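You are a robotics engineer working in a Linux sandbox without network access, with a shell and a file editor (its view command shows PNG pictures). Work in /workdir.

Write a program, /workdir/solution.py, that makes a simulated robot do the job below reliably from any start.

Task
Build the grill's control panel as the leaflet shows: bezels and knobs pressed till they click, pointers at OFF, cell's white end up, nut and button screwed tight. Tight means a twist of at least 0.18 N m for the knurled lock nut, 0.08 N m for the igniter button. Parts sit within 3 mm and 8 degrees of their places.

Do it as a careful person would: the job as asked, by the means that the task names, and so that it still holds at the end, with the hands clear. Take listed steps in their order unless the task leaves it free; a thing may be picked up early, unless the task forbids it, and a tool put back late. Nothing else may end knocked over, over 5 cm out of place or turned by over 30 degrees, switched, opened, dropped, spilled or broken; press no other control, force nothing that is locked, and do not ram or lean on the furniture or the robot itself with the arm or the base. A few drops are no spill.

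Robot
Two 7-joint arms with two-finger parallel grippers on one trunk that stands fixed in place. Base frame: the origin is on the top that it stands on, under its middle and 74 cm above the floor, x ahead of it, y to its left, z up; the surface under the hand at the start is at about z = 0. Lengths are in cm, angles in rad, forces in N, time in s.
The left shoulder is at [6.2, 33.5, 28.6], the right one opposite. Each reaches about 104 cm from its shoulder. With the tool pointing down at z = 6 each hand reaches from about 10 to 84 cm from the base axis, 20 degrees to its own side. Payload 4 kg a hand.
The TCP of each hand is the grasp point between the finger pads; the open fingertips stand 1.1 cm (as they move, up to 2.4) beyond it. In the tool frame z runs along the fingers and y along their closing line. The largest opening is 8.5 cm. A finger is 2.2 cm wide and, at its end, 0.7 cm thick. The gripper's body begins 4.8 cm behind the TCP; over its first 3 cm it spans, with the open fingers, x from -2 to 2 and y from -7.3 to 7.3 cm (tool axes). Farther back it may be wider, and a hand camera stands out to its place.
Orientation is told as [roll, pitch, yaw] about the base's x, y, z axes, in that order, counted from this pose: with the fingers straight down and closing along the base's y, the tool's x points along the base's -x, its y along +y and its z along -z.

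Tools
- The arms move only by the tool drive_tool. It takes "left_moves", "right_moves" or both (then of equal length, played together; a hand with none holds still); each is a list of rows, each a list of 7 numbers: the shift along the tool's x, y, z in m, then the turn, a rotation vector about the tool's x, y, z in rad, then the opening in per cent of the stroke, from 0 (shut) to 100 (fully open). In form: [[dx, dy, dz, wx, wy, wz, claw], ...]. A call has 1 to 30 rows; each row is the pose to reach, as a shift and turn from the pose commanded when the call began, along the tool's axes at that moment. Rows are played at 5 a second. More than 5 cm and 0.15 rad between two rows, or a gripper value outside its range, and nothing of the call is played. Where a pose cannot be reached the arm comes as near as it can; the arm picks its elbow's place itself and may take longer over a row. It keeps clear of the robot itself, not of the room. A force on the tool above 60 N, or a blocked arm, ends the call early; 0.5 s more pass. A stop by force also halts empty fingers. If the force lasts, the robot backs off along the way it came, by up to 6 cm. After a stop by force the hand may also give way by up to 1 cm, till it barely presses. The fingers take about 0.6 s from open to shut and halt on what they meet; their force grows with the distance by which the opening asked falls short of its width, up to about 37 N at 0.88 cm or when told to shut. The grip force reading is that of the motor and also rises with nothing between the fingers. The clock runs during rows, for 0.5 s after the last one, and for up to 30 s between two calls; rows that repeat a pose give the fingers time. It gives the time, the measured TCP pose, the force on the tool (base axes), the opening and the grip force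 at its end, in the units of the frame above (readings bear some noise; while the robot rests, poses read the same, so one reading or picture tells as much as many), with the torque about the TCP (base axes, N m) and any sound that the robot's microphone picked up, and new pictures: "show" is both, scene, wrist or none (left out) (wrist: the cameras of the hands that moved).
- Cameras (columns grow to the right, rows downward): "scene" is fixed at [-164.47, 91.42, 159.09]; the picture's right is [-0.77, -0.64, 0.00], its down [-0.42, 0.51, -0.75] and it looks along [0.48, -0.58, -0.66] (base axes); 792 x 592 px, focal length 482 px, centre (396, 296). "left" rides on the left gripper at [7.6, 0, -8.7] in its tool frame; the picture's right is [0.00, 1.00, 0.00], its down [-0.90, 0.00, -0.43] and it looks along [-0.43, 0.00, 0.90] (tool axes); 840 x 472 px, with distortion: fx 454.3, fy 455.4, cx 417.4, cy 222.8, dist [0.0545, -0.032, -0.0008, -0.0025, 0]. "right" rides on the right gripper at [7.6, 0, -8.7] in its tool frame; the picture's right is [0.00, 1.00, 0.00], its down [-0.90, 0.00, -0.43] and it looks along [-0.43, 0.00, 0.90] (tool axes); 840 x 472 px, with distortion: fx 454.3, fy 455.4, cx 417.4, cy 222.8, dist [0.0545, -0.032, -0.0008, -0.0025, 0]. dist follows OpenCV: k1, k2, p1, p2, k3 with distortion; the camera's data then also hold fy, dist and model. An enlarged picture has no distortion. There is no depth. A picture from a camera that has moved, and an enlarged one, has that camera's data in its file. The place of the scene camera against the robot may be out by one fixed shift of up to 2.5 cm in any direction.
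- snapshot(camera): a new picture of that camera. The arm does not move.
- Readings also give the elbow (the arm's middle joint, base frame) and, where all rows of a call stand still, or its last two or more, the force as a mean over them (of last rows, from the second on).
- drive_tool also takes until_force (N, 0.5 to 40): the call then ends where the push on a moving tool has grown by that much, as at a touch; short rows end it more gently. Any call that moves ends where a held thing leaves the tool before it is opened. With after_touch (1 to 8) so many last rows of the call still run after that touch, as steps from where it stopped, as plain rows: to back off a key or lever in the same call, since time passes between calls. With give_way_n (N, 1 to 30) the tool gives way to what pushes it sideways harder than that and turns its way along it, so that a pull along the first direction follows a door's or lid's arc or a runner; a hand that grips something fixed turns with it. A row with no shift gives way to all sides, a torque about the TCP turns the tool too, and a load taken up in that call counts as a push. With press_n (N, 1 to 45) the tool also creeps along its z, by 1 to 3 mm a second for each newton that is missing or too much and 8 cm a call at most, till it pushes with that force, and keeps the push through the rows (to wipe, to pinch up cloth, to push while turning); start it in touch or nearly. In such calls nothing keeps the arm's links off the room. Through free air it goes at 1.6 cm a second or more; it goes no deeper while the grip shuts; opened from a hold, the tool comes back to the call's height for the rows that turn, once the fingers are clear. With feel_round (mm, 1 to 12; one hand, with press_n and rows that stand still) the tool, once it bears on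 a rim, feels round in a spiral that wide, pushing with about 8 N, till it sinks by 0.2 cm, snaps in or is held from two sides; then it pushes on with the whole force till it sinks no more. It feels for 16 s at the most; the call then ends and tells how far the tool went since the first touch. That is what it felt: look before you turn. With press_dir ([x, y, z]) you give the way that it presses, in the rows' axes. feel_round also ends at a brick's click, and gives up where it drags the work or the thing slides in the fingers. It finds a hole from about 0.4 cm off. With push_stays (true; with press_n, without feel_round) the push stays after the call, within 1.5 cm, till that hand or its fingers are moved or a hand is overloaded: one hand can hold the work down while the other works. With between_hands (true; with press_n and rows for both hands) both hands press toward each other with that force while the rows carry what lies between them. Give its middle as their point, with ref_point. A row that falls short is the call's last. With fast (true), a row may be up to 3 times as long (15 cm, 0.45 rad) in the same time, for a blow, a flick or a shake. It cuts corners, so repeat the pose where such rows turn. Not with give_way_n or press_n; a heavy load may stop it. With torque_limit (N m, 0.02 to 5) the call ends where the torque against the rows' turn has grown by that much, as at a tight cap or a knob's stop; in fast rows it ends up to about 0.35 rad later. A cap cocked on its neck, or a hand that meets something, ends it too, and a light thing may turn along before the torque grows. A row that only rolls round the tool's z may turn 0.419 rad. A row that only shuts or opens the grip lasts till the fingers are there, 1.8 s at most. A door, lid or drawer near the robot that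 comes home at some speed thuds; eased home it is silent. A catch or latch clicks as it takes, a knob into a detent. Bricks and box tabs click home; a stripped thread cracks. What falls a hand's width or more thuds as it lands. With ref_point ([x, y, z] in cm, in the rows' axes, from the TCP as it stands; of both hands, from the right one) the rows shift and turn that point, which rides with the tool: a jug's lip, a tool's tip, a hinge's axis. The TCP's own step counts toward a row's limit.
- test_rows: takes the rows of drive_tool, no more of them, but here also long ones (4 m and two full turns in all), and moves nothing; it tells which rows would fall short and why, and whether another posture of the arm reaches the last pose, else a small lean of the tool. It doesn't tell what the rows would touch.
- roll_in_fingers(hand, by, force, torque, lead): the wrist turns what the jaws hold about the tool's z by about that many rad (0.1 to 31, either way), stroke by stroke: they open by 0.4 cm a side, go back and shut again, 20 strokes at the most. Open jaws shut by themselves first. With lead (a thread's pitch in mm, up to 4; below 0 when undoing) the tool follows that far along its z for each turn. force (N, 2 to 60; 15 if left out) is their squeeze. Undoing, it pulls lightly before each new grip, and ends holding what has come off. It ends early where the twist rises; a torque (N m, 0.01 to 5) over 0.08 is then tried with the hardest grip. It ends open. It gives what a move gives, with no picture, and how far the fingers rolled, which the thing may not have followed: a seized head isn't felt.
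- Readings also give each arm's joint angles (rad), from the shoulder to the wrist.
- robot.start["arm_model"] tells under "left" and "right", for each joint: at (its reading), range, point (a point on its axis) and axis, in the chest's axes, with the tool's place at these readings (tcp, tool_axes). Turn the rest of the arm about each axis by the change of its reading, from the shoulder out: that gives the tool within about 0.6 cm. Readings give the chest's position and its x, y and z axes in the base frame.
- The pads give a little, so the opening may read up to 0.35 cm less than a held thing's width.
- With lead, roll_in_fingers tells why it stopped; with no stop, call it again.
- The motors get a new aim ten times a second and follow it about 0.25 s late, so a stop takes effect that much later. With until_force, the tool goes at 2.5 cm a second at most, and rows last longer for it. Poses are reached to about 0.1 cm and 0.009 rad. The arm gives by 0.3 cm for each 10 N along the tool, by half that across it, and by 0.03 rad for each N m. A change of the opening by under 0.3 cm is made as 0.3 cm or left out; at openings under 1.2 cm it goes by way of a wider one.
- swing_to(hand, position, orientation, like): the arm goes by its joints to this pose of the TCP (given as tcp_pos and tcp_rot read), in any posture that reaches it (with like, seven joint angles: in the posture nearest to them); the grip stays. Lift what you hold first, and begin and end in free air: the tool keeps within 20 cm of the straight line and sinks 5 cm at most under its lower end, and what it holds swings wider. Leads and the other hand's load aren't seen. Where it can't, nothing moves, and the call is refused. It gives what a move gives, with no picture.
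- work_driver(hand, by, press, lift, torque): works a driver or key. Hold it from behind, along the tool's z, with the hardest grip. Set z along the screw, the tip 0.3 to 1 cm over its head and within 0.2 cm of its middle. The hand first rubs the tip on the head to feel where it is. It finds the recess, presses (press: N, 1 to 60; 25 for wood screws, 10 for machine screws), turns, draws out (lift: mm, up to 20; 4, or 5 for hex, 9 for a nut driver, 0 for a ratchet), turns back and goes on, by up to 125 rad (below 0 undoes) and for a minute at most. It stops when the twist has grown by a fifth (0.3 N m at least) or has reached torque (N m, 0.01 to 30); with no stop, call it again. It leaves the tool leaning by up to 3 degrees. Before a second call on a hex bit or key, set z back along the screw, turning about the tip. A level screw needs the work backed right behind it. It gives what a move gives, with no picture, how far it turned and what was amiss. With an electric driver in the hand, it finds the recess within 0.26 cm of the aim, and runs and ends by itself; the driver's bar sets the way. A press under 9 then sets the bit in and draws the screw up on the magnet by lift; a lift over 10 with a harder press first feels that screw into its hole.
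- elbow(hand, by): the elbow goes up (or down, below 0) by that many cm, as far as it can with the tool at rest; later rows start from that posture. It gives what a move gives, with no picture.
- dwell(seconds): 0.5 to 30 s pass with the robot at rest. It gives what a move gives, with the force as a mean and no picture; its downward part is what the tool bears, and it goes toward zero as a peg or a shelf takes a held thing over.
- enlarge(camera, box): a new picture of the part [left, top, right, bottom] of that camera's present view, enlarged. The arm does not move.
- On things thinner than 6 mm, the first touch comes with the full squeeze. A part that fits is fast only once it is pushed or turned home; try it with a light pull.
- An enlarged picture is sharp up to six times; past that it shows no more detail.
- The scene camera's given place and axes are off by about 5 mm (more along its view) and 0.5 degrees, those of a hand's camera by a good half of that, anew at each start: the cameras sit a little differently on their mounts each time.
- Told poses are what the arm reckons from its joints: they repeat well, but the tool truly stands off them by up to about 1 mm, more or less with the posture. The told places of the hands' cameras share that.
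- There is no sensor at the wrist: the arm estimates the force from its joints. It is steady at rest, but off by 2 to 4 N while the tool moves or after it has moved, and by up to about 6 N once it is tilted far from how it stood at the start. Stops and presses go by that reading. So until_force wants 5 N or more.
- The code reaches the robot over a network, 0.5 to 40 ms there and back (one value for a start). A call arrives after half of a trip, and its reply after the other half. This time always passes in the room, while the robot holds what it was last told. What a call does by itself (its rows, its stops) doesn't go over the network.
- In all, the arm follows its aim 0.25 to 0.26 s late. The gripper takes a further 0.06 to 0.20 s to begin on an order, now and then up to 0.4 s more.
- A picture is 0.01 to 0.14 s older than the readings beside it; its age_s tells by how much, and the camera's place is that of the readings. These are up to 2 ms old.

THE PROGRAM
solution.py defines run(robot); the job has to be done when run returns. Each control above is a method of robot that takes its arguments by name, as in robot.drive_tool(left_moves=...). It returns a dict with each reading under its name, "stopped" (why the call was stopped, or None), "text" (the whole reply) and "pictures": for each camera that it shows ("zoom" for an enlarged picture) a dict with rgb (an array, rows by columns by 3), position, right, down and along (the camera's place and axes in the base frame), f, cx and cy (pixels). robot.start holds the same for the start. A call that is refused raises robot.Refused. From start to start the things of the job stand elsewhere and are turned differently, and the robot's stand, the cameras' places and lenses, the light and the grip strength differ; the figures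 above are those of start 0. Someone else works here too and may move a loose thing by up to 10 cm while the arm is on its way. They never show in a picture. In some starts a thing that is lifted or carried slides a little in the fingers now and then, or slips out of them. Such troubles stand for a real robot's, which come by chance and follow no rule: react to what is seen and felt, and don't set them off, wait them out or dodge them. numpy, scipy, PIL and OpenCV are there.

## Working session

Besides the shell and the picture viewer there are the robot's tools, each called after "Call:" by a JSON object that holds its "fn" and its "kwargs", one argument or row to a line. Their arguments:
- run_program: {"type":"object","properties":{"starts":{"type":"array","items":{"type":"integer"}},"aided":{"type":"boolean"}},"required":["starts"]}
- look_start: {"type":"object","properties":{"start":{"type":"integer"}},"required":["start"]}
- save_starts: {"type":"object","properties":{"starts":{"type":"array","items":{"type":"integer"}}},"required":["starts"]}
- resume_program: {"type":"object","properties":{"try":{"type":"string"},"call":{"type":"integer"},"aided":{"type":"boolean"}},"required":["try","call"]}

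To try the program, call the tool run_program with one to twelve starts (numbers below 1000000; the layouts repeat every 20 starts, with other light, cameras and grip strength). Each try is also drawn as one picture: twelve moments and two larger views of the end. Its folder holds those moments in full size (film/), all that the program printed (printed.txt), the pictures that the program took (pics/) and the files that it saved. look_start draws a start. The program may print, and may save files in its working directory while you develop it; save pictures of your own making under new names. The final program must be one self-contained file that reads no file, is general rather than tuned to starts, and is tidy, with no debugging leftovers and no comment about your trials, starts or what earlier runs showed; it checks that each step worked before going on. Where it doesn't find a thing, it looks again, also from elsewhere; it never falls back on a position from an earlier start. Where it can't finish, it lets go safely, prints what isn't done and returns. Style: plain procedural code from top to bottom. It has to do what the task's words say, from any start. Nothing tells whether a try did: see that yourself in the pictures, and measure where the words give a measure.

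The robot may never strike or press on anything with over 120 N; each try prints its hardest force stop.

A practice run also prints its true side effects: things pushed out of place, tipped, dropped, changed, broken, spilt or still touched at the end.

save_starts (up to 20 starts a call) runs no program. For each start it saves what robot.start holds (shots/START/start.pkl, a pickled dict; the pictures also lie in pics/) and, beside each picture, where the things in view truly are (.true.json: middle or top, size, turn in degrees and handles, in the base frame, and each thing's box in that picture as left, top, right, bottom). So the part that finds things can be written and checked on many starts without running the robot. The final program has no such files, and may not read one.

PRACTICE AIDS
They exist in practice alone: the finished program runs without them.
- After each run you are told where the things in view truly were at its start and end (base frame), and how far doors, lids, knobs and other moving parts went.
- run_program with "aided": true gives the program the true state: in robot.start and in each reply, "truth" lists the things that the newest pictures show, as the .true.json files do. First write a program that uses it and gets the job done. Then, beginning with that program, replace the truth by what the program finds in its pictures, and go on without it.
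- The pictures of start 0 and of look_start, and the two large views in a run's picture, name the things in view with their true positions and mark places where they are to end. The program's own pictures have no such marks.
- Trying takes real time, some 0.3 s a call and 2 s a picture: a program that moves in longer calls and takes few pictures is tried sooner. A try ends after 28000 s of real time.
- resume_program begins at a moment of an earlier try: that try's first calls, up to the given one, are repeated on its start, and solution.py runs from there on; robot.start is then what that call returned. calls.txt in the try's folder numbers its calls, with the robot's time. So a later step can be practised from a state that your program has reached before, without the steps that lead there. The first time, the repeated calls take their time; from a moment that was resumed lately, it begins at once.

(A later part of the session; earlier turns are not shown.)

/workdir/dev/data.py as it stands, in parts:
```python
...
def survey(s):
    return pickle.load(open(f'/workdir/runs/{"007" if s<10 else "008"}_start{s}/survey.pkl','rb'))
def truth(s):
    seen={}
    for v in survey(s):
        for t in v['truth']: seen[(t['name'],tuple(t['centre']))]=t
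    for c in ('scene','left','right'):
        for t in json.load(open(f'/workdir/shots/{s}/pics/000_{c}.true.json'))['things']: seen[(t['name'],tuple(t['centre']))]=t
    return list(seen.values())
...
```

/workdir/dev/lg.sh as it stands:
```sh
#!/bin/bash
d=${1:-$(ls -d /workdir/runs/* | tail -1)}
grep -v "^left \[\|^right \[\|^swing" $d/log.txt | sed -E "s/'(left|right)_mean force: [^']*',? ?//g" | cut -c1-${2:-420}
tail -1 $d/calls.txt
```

```bash
cd /workdir; dev/lg.sh "" 600 | grep -v "^settle\|^push 0.00\|^lifted" | sed -E 's/ T \[[^]]*\]//; s/the force on the tool changed by as much as was asked; the commanded pose now lies on the row.s line, as far along as the tool got/F/' | cut -c1-230
```

```text
above; neck top at z 14.91 left [27.11, 13.93, 15.3] [-0.001, 0.007, 2.089] F [-0.3, -2.2, 0.4] w 1.41 36.9 []
push 4.00 {'until_force': 6} left [27.16, 13.97, 11.26] [-0.002, 0.007, 2.091] F [-2.5, -0.7, -0.3] w 1.41 37.1 []
igniter cell [([27.1, 13.9, 7.5], -151.0, 1)]
push -3.00 {} left [27.18, 13.97, 14.26] [-0.002, 0.007, 2.091] F [-1.5, -2.2, -1.4] w 2.37 0.0 []
igniter cell [([27.1, 14.0, 6.5], -155.0, 0)]
push 4.00 {'until_force': 6} left [27.19, 13.88, 11.48] [-0.002, 0.007, 2.091] F [-0.8, -2.7, -0.4] w 0.0 26.9 ["stopped in row 13 (left hand): F"]
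igniter cell [([27.1, 14.0, 6.5], -155.0, 0)]
push -11.00 {'show': 'wrist'} left [27.14, 13.94, 22.48] [-0.002, 0.011, 2.091] F [-1.4, -1.0, -1.0] w 4.0 0.1 []
igniter cell [([27.1, 14.0, 6.5], -155.0, 0)]
above; neck top at z 11.43 left [27.11, 14.01, 12.63] [0.007, 0.003, 2.091] F [0.4, -1.0, -0.8] w 2.85 36.7 []
push 2.90 {'until_force': 6} left [27.16, 14.0, 11.11] [0.004, 0.003, 2.091] F [-0.8, -1.1, 1.4] w 2.85 36.9 ["stopped in row 10 (left hand): F"]
igniter button [([27.1, 14.0, 9.5], -62.0, 0)]
press 6 left [27.16, 14.0, 11.11] [0.003, 0.004, 2.092] F [-0.5, 1.2, 7.0] w 2.85 37.3 []
roll left [27.21, 14.01, 10.89] [-0.007, -0.004, -0.176] F [-1.3, -0.4, -0.9] w 4.19 0.0 ['fingers rolled: 14.835', 'strokes: 6']
igniter button [([27.1, 14.0, 9.1], 168.0, 0)]
roll left [27.07, 14.02, 10.87] [0.01, 0.0, 3.112] F [-2.3, -1.5, 0.2] w 4.29 0.0 ['fingers rolled: 3.822', 'strokes: 4', 'stopped: the twist at the wrist rose to the torque asked for']
igniter button [([27.1, 14.0, 8.9], -61.0, 0)]
the twist at the wrist rose to the torque asked for
push -11.00 {'show': 'wrist'} left [27.09, 14.19, 21.9] [0.012, 0.001, 3.112] F [-3.3, -1.1, -1.3] w 4.96 0.1 []
above; seat z 8.49 right [29.95, -4.47, 9.52] [-0.002, 0.002, -1.567] F [-0.3, 1.6, -1.2] w 5.76 36.7 []
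push 1.60 {'until_force': 6} right [30.0, -4.57, 8.55] [-0.002, 0.002, -1.567] F [-1.8, 1.0, -1.0] w 5.76 36.3 ["stopped in row 9 (right hand): F"]
knob bezel [([12.5, -13.5, 0.7], 109.0, 0), ([33.2, -17.0, 0.7], -22.0, 0), ([30.0, -4.4, 6.7], -6.0, 1), ([65.5, -10.8, 0.7], 107.0, 0)]
press 10 right [30.01, -4.55, 8.52] [0.004, -0.002, -1.567] F [-2.6, -2.2, 10.4] w 5.76 37.0 []
press 20 right [30.03, -4.54, 8.51] [0.005, -0.002, -1.567] F [-4.0, -4.2, 20.7] w 5.76 37.1 []
press 30 right [30.0, -4.61, 8.39] [0.004, 0.0, -1.565] F [-5.4, -6.4, 30.5] w 5.76 37.2 ['heard: snap']
press 40 right [30.0, -4.6, 8.34] [0.004, 0.0, -1.564] F [-6.3, -8.1, 39.5] w 5.76 36.1 []
push -11.00 {'show': 'wrist'} right [29.91, -4.59, 17.69] [0.005, 0.002, -1.564] F [-0.4, 2.1, -3.5] w 6.66 0.1 []
knob bezel [([12.5, -13.5, 0.7], 109.0, 0), ([33.2, -17.0, 0.7], -22.0, 0), ([30.0, -4.5, 6.6], -6.0, 0), ([65.5, -10.8, 0.7], 107.0, 0)]
above; seat z 8.49 right [29.94, 5.49, 9.42] [0.0, -0.002, -1.571] F [-3.4, 1.7, -3.6] w 5.6 36.9 []
push 1.60 {'until_force': 6} right [30.01, 5.44, 8.55] [0.0, -0.002, -1.571] F [-2.6, -0.7, -1.7] w 5.6 36.3 ["stopped in row 8 (right hand): F"]
knob bezel [([12.5, -13.5, 0.7], 109.0, 0), ([30.0, 5.5, 6.7], 158.0, 1), ([30.0, -4.5, 6.6], -6.0, 0), ([65.5, -10.8, 0.7], 107.0, 0)]
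press 10 right [30.03, 5.45, 8.52] [0.005, 0.002, -1.571] F [-2.6, -2.4, 9.8] w 5.6 36.4 []
press 20 right [30.03, 5.42, 8.42] [0.008, 0.0, -1.573] F [-4.2, -7.9, 21.2] w 5.6 36.5 ['heard: snap']
press 30 right [30.04, 5.43, 8.38] [0.003, -0.002, -1.573] F [-4.9, -10.3, 30.1] w 5.6 36.5 []
press 40 right [30.04, 5.43, 8.37] [0.005, 0.0, -1.573] F [-5.9, -11.0, 38.2] w 5.6 36.8 []
push -11.00 {'show': 'wrist'} right [29.99, 5.46, 17.49] [0.004, 0.001, -1.572] F [-2.6, 2.7, -3.3] w 6.59 0.0 []
knob bezel [([12.5, -13.5, 0.7], 109.0, 0), ([30.0, 5.5, 6.6], 159.0, 0), ([30.0, -4.5, 6.6], -6.0, 0), ([65.5, -10.8, 0.7], 107.0, 0)]
above; stem top z 11.83 right [29.98, -4.52, 12.24] [-0.002, -0.002, -1.571] F [-2.4, 0.6, -2.3] w 4.51 36.9 []
push 2.60 {'until_force': 6} right [30.03, -4.5, 10.43] [-0.002, -0.002, -1.571] F [-1.1, 1.2, -2.1] w 4.51 37.0 ["stopped in row 12 (right hand): F"]
control knob [([13.0, -26.5, 1.6], -4.0, 0), ([23.3, -31.9, 1.6], -48.0, 0), ([37.1, -25.6, 1.6], 62.0, 0), ([30.0, -4.4, 8.6], -90.0, 0)]
press 10 right [30.06, -4.49, 10.41] [0.0, -0.002, -1.571] F [-2.5, -0.6, 7.7] w 4.51 36.9 []
press 20 right [30.06, -4.5, 10.4] [0.002, -0.002, -1.571] F [-4.2, -3.0, 20.2] w 4.51 36.9 []
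press 30 right [30.02, -4.48, 9.98] [0.002, -0.002, -1.571] F [-5.9, -3.9, 28.0] w 4.51 36.8 ['heard: snap']
press 40 right [30.0, -4.38, 9.38] [0.004, 0.0, -1.567] F [-6.4, -5.8, 40.7] w 4.51 36.6 []
push -11.00 {'show': 'wrist'} right [30.01, -4.51, 18.67] [0.004, 0.002, -1.576] F [-2.1, 0.4, -1.6] w 5.6 0.1 []
control knob [([13.0, -26.5, 1.6], -4.0, 0), ([23.3, -31.9, 1.6], -48.0, 0), ([37.1, -25.6, 1.6], 62.0, 0), ([30.0, -4.5, 8.4], -90.0, 0)]
above; stem top z 11.83 right [29.99, 5.5, 12.18] [0.0, 0.002, -1.567] F [-0.3, 1.1, -2.3] w 4.51 37.7 []
push 2.60 {'until_force': 6} right [29.94, 5.52, 10.33] [0.0, 0.002, -1.566] F [-2.1, 2.2, -2.9] w 4.51 36.8 ["stopped in row 13 (right hand): F"]
control knob [([13.0, -26.5, 1.6], -4.0, 0), ([23.3, -31.9, 1.6], -48.0, 0), ([29.9, 5.5, 8.5], -89.0, 0), ([30.0, -4.5, 8.4], -90.0, 0)]
press 10 right [29.97, 5.56, 10.32] [0.002, 0.002, -1.567] F [-3.2, -1.3, 9.4] w 4.51 36.2 []
press 20 right [29.96, 5.56, 10.29] [0.005, 0.005, -1.567] F [-3.6, -3.3, 21.0] w 4.51 36.2 []
press 30 right [29.95, 5.53, 9.98] [0.003, 0.005, -1.565] F [-4.6, -5.4, 29.9] w 4.51 36.6 ['heard: snap']
press 40 right [29.98, 5.67, 9.41] [0.003, 0.005, -1.567] F [-4.7, -10.0, 40.8] w 4.51 36.8 []
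push -11.00 {'show': 'wrist'} right [29.96, 5.41, 18.36] [-0.003, 0.002, -1.567] F [-1.6, 0.9, -4.3] w 5.6 0.1 []
control knob [([13.0, -26.5, 1.6], -4.0, 0), ([23.3, -31.9, 1.6], -48.0, 0), ([30.0, 5.5, 8.4], -89.0, 0), ([30.0, -4.5, 8.4], -90.0, 0)]
337 677.1 s snapshot
```

```bash
cd /workdir; ls; ls dev runs; cat dev/motion.py dev/mech.py
```

```text
dev
lay.py
pics
runs
shots
solution.py
start0
dev:
base.py
data.py
lg.sh
mech.py
motion.py
sheet.py
show.py
vision.py

runs:
002_start1
003_start0
004_start0
005_start0
006_start0
006_start14
007_start0
007_start1
007_start2
007_start3
007_start4
007_start5
007_start6
007_start7
007_start8
007_start9
008_start10
008_start11
008_start12
008_start13
008_start14
008_start15
008_start16
008_start17
008_start18
008_start19
009_start0
010_start0
011_start0
012_start0
013_start0
import math, json, pickle
import numpy as np
import cv2
from scipy.spatial.transform import Rotation as Rot

TOOL_DOWN = np.diag([-1.0, 1.0, -1.0])
S = {}
TAU = 2 * math.pi
SIDE = {'left': 1, 'right': -1}

LOG = open('log.txt', 'w')
def log(*a):
    print(*a, file=LOG, flush=True)

def rot(yaw=0.0, pitch=0.0, roll=0.0):
    return Rot.from_euler('xyz', [roll, pitch, yaw]).as_matrix() @ TOOL_DOWN

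def wrap(a):
    return (a + math.pi) % TAU - math.pi

def pose(hand):
    r = S['last']
    roll, pitch, yaw = r[hand + '_tcp_rot']
    return np.array(r[hand + '_tcp_pos'], float), rot(yaw, pitch, roll)

def keep(r):
    S['last'] = r
    return r

def shoulder(hand):
    return np.array([6.0, 33.0 * SIDE[hand], 28.6])

def azimuth(hand, p, R):
    w = p - 31.0 * R[:, 2] - shoulder(hand)
    return math.atan2(w[1], w[0])

def unwound(hand):
    """the tool's present yaw, counted so that yaw - azimuth lies in the wrist's range"""
    p, R = pose(hand)
    yaw = S['last'][hand + '_tcp_rot'][2]
    guess = azimuth(hand, p, R) + math.pi - SIDE[hand] * S['last'][hand + '_joint angles'][6]
    return guess + wrap(yaw - guess)

def wind(hand, p, yaw, pitch=0.0):
    az = azimuth(hand, np.asarray(p, float), rot(yaw, pitch))
    return az + (yaw - az) % TAU

def play(robot, hand, poses, claw, **kw):
    r = None
    while poses:
        p0, R0 = pose(hand)
        rows = [list(R0.T @ (p - p0) / 100) + list(Rot.from_matrix(R0.T @ R).as_rotvec()) + [claw] for p, R in poses[:22]]
        poses = poses[22:]
        r = keep(robot.drive_tool(**{hand + '_moves': rows}, **kw))
        if r['stopped']:
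            print('STOP', r['stopped'])
            break
    return r

def line(a, b, step=4.0, turn=0.125):
    a, b = np.asarray(a, float), np.asarray(b, float)
    n = int(max(1, math.ceil(np.linalg.norm(b[:3] - a[:3]) / step), math.ceil(np.linalg.norm(b[3:] - a[3:]) / turn)))
    return [a + (b - a) * k / n for k in range(1, n + 1)]

def here(hand):
    r = S['last']
    return np.array(list(r[hand + '_tcp_pos']) + [unwound(hand), r[hand + '_tcp_rot'][1], r[hand + '_tcp_rot'][0]])

def travel(robot, hand, ways, claw=100, step=4.0, **kw):
    a, pts = here(hand), []
    for w in ways:
        w = np.array(list(w) + [0.0] * (6 - len(w)))
        pts += line(a, w, step)
        a = w
    r = play(robot, hand, [(q[:3], rot(*q[3:])) for q in pts], claw, **kw)
    e = here(hand) - a
    log(hand, np.round(a, 2), 'err', np.round(e, 2), r[hand + '_joint angles'], 't', r['clock'])
    return r

def natural(hand, w):
    p, R = np.array(w[:3], float), rot(*w[3:])
    d = p - 31.0 * R[:, 2] - shoulder(hand)
    az, far = azimuth(hand, p, R), np.linalg.norm(d)
    bend = math.acos(np.clip((far ** 2 - 42.1 ** 2 - 31.4 ** 2) / (2 * 42.1 * 31.4), -1, 1))
    lean = math.acos(d[2] / far) - math.atan2(31.4 * math.sin(bend), 42.1 + 31.4 * math.cos(bend))
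    return [-SIDE[hand] * az, lean, 0.0, bend, 0.0, math.pi - lean - bend, SIDE[hand] * (math.pi - (w[3] - az) % TAU)]

def swing(robot, hand, w):
    w = list(w) + [0.0] * (6 - len(w))
    r = keep(robot.swing_to(hand=hand, position=[float(v) for v in w[:3]], orientation=[float(w[5]), float(w[4]), float(wrap(w[3]))], like=[float(v) for v in natural(hand, w)]))
    log('swing', hand, np.round(w, 2), np.round(here(hand), 2), r[hand + '_joint angles'], r['stopped'], r['clock'])
    return r

def tip(w):
    return 1.1 + math.sqrt(5.71 ** 2 - (w / 2 - 0.49) ** 2) - 4.3
def pct(w):
    return float(np.clip(w / 8.5 * 100, 0, 100))
def state(hand, tag=''):
    r = S['last']
    extra = [l for l in r['text'].split('\n') if not any(k in l for k in ('tcp_', 'wrist_', 'opening', 'grip_force', 'joint', 'elbow', 'chest', 'clock'))]
    log(tag, hand, r[hand + '_tcp_pos'], r[hand + '_tcp_rot'], 'F', r[hand + '_wrist_force'], 'T', r[hand + '_wrist_torque'], 'w', r[hand + '_opening'], r[hand + '_grip_force'], extra)
def settle(robot, hand, w, claw):
    w = np.array(list(w) + [0.0] * (6 - len(w)))
    for k in range(3):
        e = here(hand) - w
        if np.abs(e[:3]).max() < 0.03 and np.abs(e[3:]).max() < 0.0025:
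            break
        play(robot, hand, [(w[:3], rot(*w[3:]))] * 2, claw)
    log('settle', k, np.round(here(hand) - w, 3))
def push(robot, hand, dz, claw, n=1, **kw):
    r = keep(robot.drive_tool(**{hand + '_moves': [[0, 0, dz / 100 * k / n, 0, 0, 0, claw] for k in range(1, n + 1)]}, **kw))
    state(hand, 'push %.2f %s' % (dz, kw))
    return r
def over(robot, hand, x, y, z, yaw, claw):
    h = here(hand)
    y1 = wind(hand, [x, y, z], yaw)
    travel(robot, hand, [[h[0], h[1], max(h[2], 24), h[3]], [x, y, 24, y1], [x, y, z, y1]], claw)
    return y1
def things(robot, name, hand='left'):
    r = robot.snapshot(camera='scene')
    r2 = robot.snapshot(camera=hand)
    seen = {tuple(t['centre']): t for t in r['truth'] + r2['truth'] if t['name'] == name}
    log(name, [(t['centre'], t['yaw'], t['tilt']) for t in seen.values()])
    return list(seen.values())
def pick(robot, hand, x, y, tipz, yaw, width, gap=1.6):
    z = tipz + tip(width)
    y1 = over(robot, hand, x, y, z + 11, yaw, pct(width + gap))
    robot.enlarge(camera=hand, box=[277, 110, 557, 268])
    travel(robot, hand, [[x, y, z + 1, y1]], pct(width + gap), step=2.5)
    settle(robot, hand, [x, y, z, y1], pct(width + gap))
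    push(robot, hand, 0, 0)
    travel(robot, hand, [[x, y, z + 11, y1]], 0, step=2.5, show='wrist')
    state(hand, 'lifted')
    return z
JIG = np.array([30.045, 13.9])
def begin(robot):
    for hand in ('left', 'right'):
        s = SIDE[hand]
        h = here(hand)
        travel(robot, hand, [[min(h[0], 40), h[1], 38, h[3]], [32, h[1] + 0.6 * (40 * s - h[1]), 40, h[3]]])
        swing(robot, hand, [32, 45 * s, 40, s * math.pi / 2])
```

```bash
cd /workdir; cat dev/vision.py dev/show.py dev/data.py dev/sheet.py dev/lg.sh; tail -n 80 solution.py
```

```text
import math
import numpy as np
import cv2
from scipy.spatial.transform import Rotation as Rot

def axes_of(pic):
    return np.column_stack([pic['right'], pic['down'], pic['along']]).astype(float)

def remount(pic, mount):
    A = axes_of(pic)
    B = A @ Rot.from_rotvec(mount[3:]).as_matrix()
    return dict(pic, position=np.asarray(pic['position'], float) + A @ mount[:3], right=B[:, 0], down=B[:, 1], along=B[:, 2])

def project(pic, points):
    d = np.asarray(points, float) - pic['position']
    z = np.maximum(d @ pic['along'], 1e-3)
    x, y = d @ pic['right'] / z, d @ pic['down'] / z
    if 'dist' in pic:
        k1, k2, p1, p2 = pic['dist'][:4]
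        r2 = np.minimum(x * x + y * y, 2.0)
        g = 1 + k1 * r2 + k2 * r2 * r2
        x, y = x * g + 2 * p1 * x * y + p2 * (r2 + 2 * x * x), y * g + p1 * (r2 + 2 * y * y) + 2 * p2 * x * y
    return np.stack([pic['cx'] + pic['f'] * x, pic['cy'] + pic.get('fy', pic['f']) * y], -1)

def backproject(pic, uv, z):
    uv=np.asarray(uv,float)
    x,y=(uv[...,0]-pic['cx'])/pic['f'],(uv[...,1]-pic['cy'])/pic.get('fy',pic['f'])
    d=x[...,None]*pic['right']+y[...,None]*pic['down']+pic['along']
    return pic['position']+d*((z-pic['position'][2])/d[...,2])[...,None]

def sample(image, uv):
    shape = uv.shape[:-1]
    uv = uv.reshape(-1, uv.shape[-2], 2).astype(np.float32)
    out = cv2.remap(image, uv[..., 0], uv[..., 1], cv2.INTER_LINEAR, borderMode=cv2.BORDER_REPLICATE)
    return out.reshape(shape + image.shape[2:])

def ring(x, y, z, r, n=36):
    a = np.arange(n) * 2 * math.pi / n
    return np.stack([x + r * np.cos(a), y + r * np.sin(a), z + 0 * a, -np.sin(a), np.cos(a), 0 * a], 1)

def stroke(a, b, n):
    a, b = np.array(a, float), np.array(b, float)
    return np.hstack([a + np.linspace(0, 1, n)[:, None] * (b - a), np.tile((b - a) / np.linalg.norm(b - a), (n, 1))])

def placed(edges, x, y, yaw, z=0.0):
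    R = Rot.from_euler('z', yaw).as_matrix()
    return np.hstack([edges[:, :3] @ R.T + [x, y, z], edges[:, 3:6] @ R.T])

def smooth(pic):
    if 'soft' not in pic:
        pic['soft'] = cv2.GaussianBlur(np.sqrt(pic['rgb'].astype(np.float32) / 255 + 0.01), (0, 0), 0.8)
    return pic['soft']

def edge_hits(pic, edges, reach):
    uv = project(pic, edges[:, :3])
    t = project(pic, edges[:, :3] + 0.01 * edges[:, 3:6]) - uv
    t /= np.linalg.norm(t, axis=1, keepdims=True) + 1e-9
    n = np.stack([-t[:, 1], t[:, 0]], 1)
    scale = pic['f'] / np.maximum((edges[:, :3] - pic['position']) @ pic['along'], 1.0)
    span = max(2.0, reach * float(np.median(scale)))
    s = np.arange(-math.ceil(span) - 2, math.ceil(span) + 2.1, 0.5)
    at = uv[:, None] + s[None, :, None] * n[:, None]
    prof = sum(sample(smooth(pic), at + k * t[:, None]) for k in (-1.5, 0, 1.5)) / 3
    g = np.linalg.norm(prof[:, 4:] - prof[:, :-4], axis=2)
    s = s[2:-2]
    peak = np.zeros_like(g, bool)
    peak[:, 1:-1] = (g[:, 1:-1] >= g[:, :-2]) & (g[:, 1:-1] >= g[:, 2:])
    k = np.clip(np.argmax(peak * g * np.exp(-(s / span) ** 2), 1), 1, len(s) - 2)
    i = np.arange(len(k))
    a, b, c = g[i, k - 1], g[i, k], g[i, k + 1]
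    off = s[k] + 0.25 * np.clip((a - c) / np.minimum(a - 2 * b + c, -1e-9), -1, 1)
    h, w = pic['rgb'].shape[:2]
    inside = (uv[:, 0] > 3) & (uv[:, 0] < w - 4) & (uv[:, 1] > 3) & (uv[:, 1] < h - 4)
    weight = inside * peak[i, k] * b * b / (b * b + 0.03 ** 2)
    return uv + off[:, None] * n, n / scale[:, None], weight

def fit_edges(pics, model, start, reaches, stiff=None, camera=None, quiet=True):
    """model(params) -> edge points; camera(pic, params) -> pic. Residuals in cm."""
    start = np.array(start, float)
    q = start.copy()
    stiff = np.zeros(len(q)) + (1e-3 if stiff is None else stiff)
    camera = camera or (lambda pic, q: pic)
    for p in pics: smooth(p)
    for reach in reaches:
        hits = [edge_hits(camera(p, q), model(q), reach) for p in pics]
        weight = np.concatenate([h[2] for h in hits])
        def misses(q):
            e = model(q)[:, :3]
            return np.concatenate([((project(camera(p, q), e) - h[0]) * h[1]).sum(1) for p, h in zip(pics, hits)])
        for _ in range(3):
            r = misses(q)
            J = np.column_stack([(misses(q + d) - r) / 1e-4 for d in 1e-4 * np.eye(len(q))])
            w = weight / (1 + (r / (0.4 * reach)) ** 2) ** 2
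            q -= np.linalg.solve(J.T @ (J * w[:, None]) + np.diag(stiff ** 2), J.T @ (w * r) + stiff ** 2 * (q - start))
    r = misses(q)
    return q, r, weight
import sys; sys.path.insert(0,'/workdir/dev')
from vision import *
def overlay(pic, edges, name, scale=1, crop=None, pad=25):
    im=pic['rgb'][...,::-1].copy(); uv=project(pic,edges[:,:3])
    im=cv2.resize(im,None,fx=scale,fy=scale,interpolation=cv2.INTER_CUBIC)
    for u,v in (uv+0.5)*scale-0.5:
        if abs(u)<1e4 and abs(v)<1e4: cv2.circle(im,(int(u*16),int(v*16)),14,(0,255,0),-1,cv2.LINE_AA,4)
    if crop:
        a=np.maximum((uv.min(0)-pad)*scale,0).astype(int); b=((uv.max(0)+pad)*scale).astype(int); im=im[a[1]:b[1],a[0]:b[0]]
    if name: cv2.imwrite(name,im)
    return im
def tile(ims,name,cols=4,size=300):
    out=[]
    for im in ims:
        s=size/max(im.shape[:2]); im=cv2.resize(im,None,fx=s,fy=s,interpolation=cv2.INTER_AREA)
        c=np.zeros((size,size,3),np.uint8); c[:im.shape[0],:im.shape[1]]=im[:size,:size]; out.append(c)
    while len(out)%cols: out.append(np.zeros((size,size,3),np.uint8))
    cv2.imwrite(name,np.vstack([np.hstack(out[i:i+cols]) for i in range(0,len(out),cols)]))
def box(x,y,z,a,b,n=8,inset=0.1):
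    c=[(x-a,y-b),(x+a,y-b),(x+a,y+b),(x-a,y+b)]
    out=[]
    for i in range(4):
        p,q=np.array(c[i]+(z,)),np.array(c[(i+1)%4]+(z,)); out.append(stroke(p+(q-p)*inset,q-(q-p)*inset,n))
    return np.vstack(out)
import pickle, glob, json, numpy as np, cv2
def survey(s):
    return pickle.load(open(f'/workdir/runs/{"007" if s<10 else "008"}_start{s}/survey.pkl','rb'))
def truth(s):
    seen={}
    for v in survey(s):
        for t in v['truth']: seen[(t['name'],tuple(t['centre']))]=t
    for c in ('scene','left','right'):
        for t in json.load(open(f'/workdir/shots/{s}/pics/000_{c}.true.json'))['things']: seen[(t['name'],tuple(t['centre']))]=t
    return list(seen.values())
def project(pic,P):
    d=np.asarray(P,float)-pic['position']
    z=np.maximum(d@pic['along'],1e-3); x=d@pic['right']/z; y=d@pic['down']/z
    if 'dist' in pic:
        k1,k2,p1,p2,_=pic['dist']; r2=np.minimum(x*x+y*y,2.0); g=1+k1*r2+k2*r2*r2
        x,y=x*g+2*p1*x*y+p2*(r2+2*x*x), y*g+p1*(r2+2*y*y)+2*p2*x*y
    return np.stack([pic['cx']+pic['f']*x,pic['cy']+pic.get('fy',pic['f'])*y],-1)
import sys
from PIL import Image, ImageDraw
def sheet(fs,name,cols=2,w=700,rot=180,crop=None):
    l=[]
    for f in fs:
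        i=Image.open(f).convert('RGB')
        if crop: i=i.crop(crop)
        i=i.rotate(rot); i=i.resize((w,int(i.size[1]*w/i.size[0])),Image.LANCZOS)
        ImageDraw.Draw(i).text((3,3),'/'.join(f.split('/')[-3:]).replace('pics/','').replace('.png',''),fill=(255,255,0))
        l.append(i)
    h=max(i.size[1] for i in l)
    S=Image.new('RGB',(w*cols,h*((len(l)+cols-1)//cols)))
    for k,i in enumerate(l): S.paste(i,((k%cols)*w,(k//cols)*h))
    S.save(name)
if __name__=='__main__':
    import argparse
    a=argparse.ArgumentParser(); a.add_argument('out'); a.add_argument('fs',nargs='+'); a.add_argument('-c',type=int,default=2); a.add_argument('-w',type=int,default=700); a.add_argument('-r',type=int,default=180); a.add_argument('--crop',default=None)
    x=a.parse_args(); sheet(x.fs,x.out,x.c,x.w,x.r,tuple(map(int,x.crop.split(','))) if x.crop else None)
#!/bin/bash
d=${1:-$(ls -d /workdir/runs/* | tail -1)}
grep -v "^left \[\|^right \[\|^swing" $d/log.txt | sed -E "s/'(left|right)_mean force: [^']*',? ?//g" | cut -c1-${2:-420}
tail -1 $d/calls.txt
JIG = np.array([30.045, 13.9])
def begin(robot):
    for hand in ('left', 'right'):
        s = SIDE[hand]
        h = here(hand)
        travel(robot, hand, [[min(h[0], 40), h[1], 38, h[3]], [32, h[1] + 0.6 * (40 * s - h[1]), 40, h[3]]])
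        swing(robot, hand, [32, 45 * s, 40, s * math.pi / 2])

def press(robot, hand, f, claw, n=6, **kw):
    keep(robot.drive_tool(**{hand + '_moves': [[0, 0, 0, 0, 0, 0, claw]] * n}, press_n=f, **kw)); state(hand, 'press %d' % f)

def run(robot):
    keep(robot.start)
    d = math.radians
    hand = 'left'
    X, Y = 27.1, 13.97
    z = pick(robot, hand, 32.1, 46.3, 3.8, d(200), 1.4)
    y1 = over(robot, hand, X, Y, z + 8.6 + 7, d(120), 0)
    robot.snapshot(camera=hand)
    travel(robot, hand, [[X, Y, z + 9.1, y1]], 0, step=2.5)
    settle(robot, hand, [X, Y, z + 9.0, y1], 0)
    state(hand, 'above; neck top at z %.2f' % (z + 8.6))
    push(robot, hand, 4.0, 0, 15, until_force=6)
    things(robot, 'igniter cell', hand)
    push(robot, hand, 0, pct(2.4))
    push(robot, hand, -3, pct(2.4), 2)
    things(robot, 'igniter cell', hand)
    push(robot, hand, 0, 0)
    push(robot, hand, 4.0, 0, 15, until_force=6)
    things(robot, 'igniter cell', hand)
    push(robot, hand, -11, pct(4), 4, show='wrist')
    things(robot, 'igniter cell', hand)
    z = pick(robot, hand, 58.4, 53.8, 0.4, d(-30), 2.9)
    y1 = over(robot, hand, X, Y, z + 8.6 + 9, d(120), 0)
    robot.snapshot(camera=hand)
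    travel(robot, hand, [[X, Y, z + 9.9, y1]], 0, step=2.5)
    settle(robot, hand, [X, Y, z + 9.8, y1], 0)
    state(hand, 'above; neck top at z %.2f' % (z + 8.6))
    push(robot, hand, 2.9, 0, 15, until_force=6)
    things(robot, 'igniter button', hand)
    press(robot, hand, 6, 0)
    for k in range(5):
        r = keep(robot.roll_in_fingers(hand=hand, by=25, lead=2.0, torque=0.14)); state(hand, 'roll')
        things(robot, 'igniter button', hand)
        if r['stopped'] or 'twist' in r['text']: break
    log(r['stopped'])
    push(robot, hand, -11, pct(5), 4, show='wrist')
    over(robot, 'left', 32, 50, 30, math.pi / 2, 50)
    hand = 'right'
    swing(robot, hand, [36, -35, 30, -math.pi / 2])
    for (x, y, a), hy in (((47.4, -16.0, 0), -18.5), ((33.2, -17.0, 90), -8.5)):
        z = pick(robot, hand, x, y, 0.45, d(90), 5.5, 1.5)
        X, Y = 30.0, 13.98 + hy
        y1 = over(robot, hand, X, Y, z + 6 + 11, d(-90), 0)
        robot.snapshot(camera=hand)
        travel(robot, hand, [[X, Y, z + 7.1, y1]], 0, step=2.5)
        settle(robot, hand, [X, Y, z + 7.0, y1], 0)
        state(hand, 'above; seat z %.2f' % (z + 6))
        push(robot, hand, 1.6, 0, 10, until_force=6)
        things(robot, 'knob bezel', hand)
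        for f in (10, 20, 30, 40):
            press(robot, hand, f, 0)
        push(robot, hand, 0, pct(6.6))
        push(robot, hand, -11, pct(6.6), 4, show='wrist')
        things(robot, 'knob bezel', hand)
    for (x, y, a), hy in (((54.6, -24.3, 93), -18.5), ((37.1, -25.6, 62), -8.5)):
        z = pick(robot, hand, x, y, 1.2, d(a + 90 - 90), 4.5, 1.5)
        X, Y = 30.0, 13.98 + hy
        y1 = over(robot, hand, X, Y, z + 8 + 9, d(-90), 0)
        robot.snapshot(camera=hand)
        travel(robot, hand, [[X, Y, z + 8.9, y1]], 0, step=2.5)
        settle(robot, hand, [X, Y, z + 8.8, y1], 0)
        state(hand, 'above; stem top z %.2f' % (z + 8.4))
        push(robot, hand, 2.6, 0, 14, until_force=6)
        things(robot, 'control knob', hand)
        for f in (10, 20, 30, 40):
            press(robot, hand, f, 0)
        push(robot, hand, 0, pct(5.6))
        push(robot, hand, -11, pct(5.6), 4, show='wrist')
        things(robot, 'control knob', hand)
```

View /workdir/start0/pics/000_scene.png

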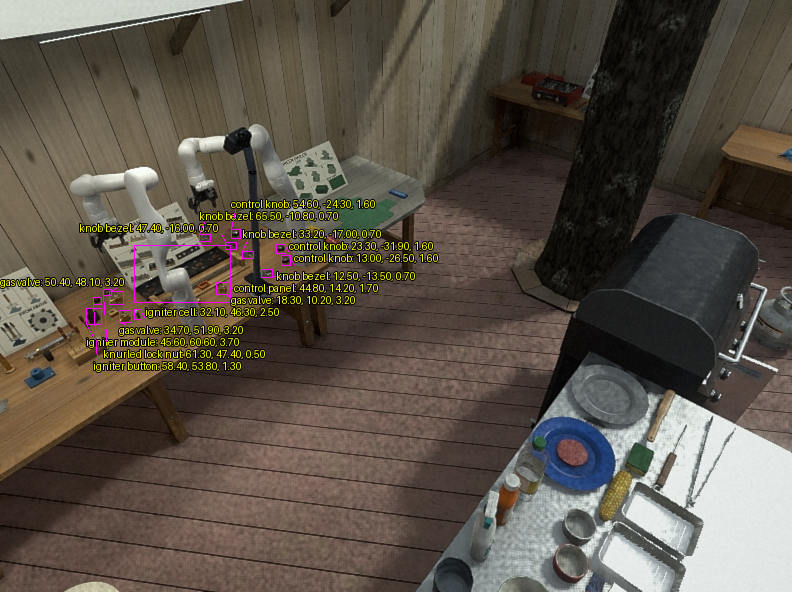

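```bash
cd /workdir; ls runs/007_start0 runs/007_start0/pics runs/013_start0/pics pics; cat lay.py; python3 - <<'E'
import sys; sys.path.insert(0,'dev')
from data import *
v=survey(0); print(v[0].keys(), v[0]['pic'].keys()); 
for t in truth(0): print(t)
E
```

```text
pics:

runs/007_start0:
calls.txt
film
film.png
log.txt
pics
printed.txt
solution.py
survey.pkl

runs/007_start0/pics:
000_left.json
000_left.png
000_right.json
000_right.png
000_scene.json
000_scene.png
007_left.json
007_left.png
008_left.json
008_left.png
009_left.json
009_left.png
011_left.json
011_left.png
012_left.json
012_left.png
015_right.json
015_right.png
016_right.json
016_right.png
017_right.json
017_right.png
019_right.json
019_right.png
020_right.json
020_right.png

runs/013_start0/pics:
212_left.json
212_left.png
215_zoom.json
215_zoom.png
221_left.json
221_left.png
224_left.json
224_left.png
230_scene.json
230_scene.png
231_left.json
231_left.png
234_scene.json
234_scene.png
235_left.json
235_left.png
238_scene.json
238_scene.png
239_left.json
239_left.png
240_left.json
240_left.png
241_scene.json
241_scene.png
242_left.json
242_left.png
245_zoom.json
245_zoom.png
251_left.json
251_left.png
255_left.json
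255_left.png
261_scene.json
261_scene.png
262_left.json
262_left.png
266_scene.json
266_scene.png
267_left.json
267_left.png
270_scene.json
270_scene.png
271_left.json
271_left.png
272_left.json
272_left.png
277_zoom.json
277_zoom.png
281_right.json
281_right.png
285_right.json
285_right.png
291_scene.json
291_scene.png
292_right.json
292_right.png
298_right.json
298_right.png
299_scene.json
299_scene.png
300_right.json
300_right.png
303_zoom.json
303_zoom.png
309_right.json
309_right.png
312_right.json
312_right.png
318_scene.json
318_scene.png
319_right.json
319_right.png
325_right.json
325_right.png
326_scene.json
326_scene.png
327_right.json
327_right.png
330_zoom.json
330_zoom.png
336_right.json
336_right.png
339_right.json
339_right.png
343_scene.json
343_scene.png
344_right.json
344_right.png
350_right.json
350_right.png
351_scene.json
351_scene.png
352_right.json
352_right.png
355_zoom.json
355_zoom.png
361_right.json
361_right.png
364_right.json
364_right.png
370_scene.json
370_scene.png
371_right.json
371_right.png
377_right.json
377_right.png
378_scene.json
378_scene.png
379_right.json
379_right.png
import json,pickle,collections
for s in range(20):
    seen={}
    for c in ('scene','left','right'):
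        for t in json.load(open(f'shots/{s}/pics/000_{c}.true.json'))['things']:
            seen[(t['name'],tuple(t['centre']))]=t
    st=pickle.load(open(f'shots/{s}/start.pkl','rb'))
    print('==',s,st['left_tcp_pos'],st['right_tcp_pos'],st['chest position'], 'sh',st['arm_model']['left']['point'][0])
    d=collections.defaultdict(list)
    for (n,c),t in seen.items(): d[n].append(t)
    for n,l in d.items():
        print('  ',n,l[0]['size'],' '.join(f"({t['centre'][0]:.0f},{t['centre'][1]:.0f},{t['yaw']:.0f}{',T%d'%t['tilt'] if t['tilt'] else ''})" for t in l), [k for k in l[0] if k not in('name','centre','size','yaw','tilt','foot_top_z','box')] or '')
dict_keys(['hand', 'pic', 'pos', 'rot', 'truth']) dict_keys(['position', 'right', 'down', 'along', 'f', 'cx', 'cy', 'fy', 'dist', 'model', 'age_s', 'rgb'])
{'name': 'control panel', 'centre': [44.8, 14.2, 1.7], 'size': [48.0, 11.0, 3.3], 'yaw': -91.0, 'tilt': 0, 'foot_top_z': [0.0, 3.3], 'box': [343, 112, 862, 240]}
{'name': 'gas valve', 'centre': [34.7, 51.9, 3.2], 'size': [2.2, 5.1, 6.4], 'yaw': 19.0, 'tilt': 0, 'foot_top_z': [0.0, 6.4]}
{'name': 'gas valve', 'centre': [50.4, 48.1, 3.2], 'size': [2.2, 5.1, 6.4], 'yaw': -5.0, 'tilt': 0, 'foot_top_z': [0.0, 6.4]}
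{'name': 'gas valve', 'centre': [18.3, 10.2, 3.2], 'size': [2.2, 5.1, 6.4], 'yaw': -55.0, 'tilt': 0, 'foot_top_z': [0.0, 6.4]}
{'name': 'igniter module', 'centre': [45.6, 60.6, 3.7], 'size': [4.0, 2.8, 7.4], 'yaw': -57.0, 'tilt': 0, 'foot_top_z': [0.0, 7.4]}
{'name': 'igniter cell', 'centre': [32.1, 46.3, 2.5], 'size': [1.4, 1.4, 5.0], 'yaw': -71.0, 'tilt': 0, 'foot_top_z': [0.0, 5.0]}
{'name': 'knob bezel', 'centre': [12.5, -13.5, 0.7], 'size': [5.8, 5.5, 1.3], 'yaw': 109.0, 'tilt': 0, 'foot_top_z': [0.0, 1.3]}
{'name': 'control knob', 'centre': [13.0, -26.5, 1.6], 'size': [4.5, 4.5, 3.2], 'yaw': -4.0, 'tilt': 0, 'foot_top_z': [0.0, 3.2]}
{'name': 'knob bezel', 'centre': [33.2, -17.0, 0.7], 'size': [5.8, 5.5, 1.3], 'yaw': -22.0, 'tilt': 0, 'foot_top_z': [0.0, 1.3], 'box': [214, 7, 289, 83]}
{'name': 'control knob', 'centre': [23.3, -31.9, 1.6], 'size': [4.5, 4.5, 3.2], 'yaw': -48.0, 'tilt': 0, 'foot_top_z': [0.0, 3.2]}
{'name': 'knob bezel', 'centre': [47.4, -16.0, 0.7], 'size': [5.8, 5.5, 1.3], 'yaw': 174.0, 'tilt': 0, 'foot_top_z': [0.0, 1.3], 'box': [255, 173, 317, 230]}
{'name': 'control knob', 'centre': [37.1, -25.6, 1.6], 'size': [4.5, 4.5, 3.2], 'yaw': 62.0, 'tilt': 0, 'foot_top_z': [0.0, 3.2], 'box': [120, 63, 191, 122]}
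{'name': 'knob bezel', 'centre': [65.5, -10.8, 0.7], 'size': [5.8, 5.5, 1.3], 'yaw': 107.0, 'tilt': 0, 'foot_top_z': [0.0, 1.3], 'box': [325, 324, 376, 369]}
{'name': 'control knob', 'centre': [54.6, -24.3, 1.6], 'size': [4.5, 4.5, 3.2], 'yaw': 93.0, 'tilt': 0, 'foot_top_z': [0.0, 3.2], 'box': [184, 243, 239, 294]}
{'name': 'knurled lock nut', 'centre': [61.3, 47.4, 0.5], 'size': [3.4, 3.2, 1.0], 'yaw': 168.0, 'tilt': 0, 'foot_top_z': [0.0, 1.0], 'box': [858, 301, 862, 309]}
{'name': 'igniter button', 'centre': [58.4, 53.8, 1.3], 'size': [2.9, 2.9, 2.5], 'yaw': 147.0, 'tilt': 0, 'foot_top_z': [0.0, 2.5]}
{'name': 'gas valve', 'centre': [18.8, 22.6, 3.2], 'size': [2.2, 5.1, 6.4], 'yaw': -151.0, 'tilt': 0, 'foot_top_z': [0.0, 6.4]}
```

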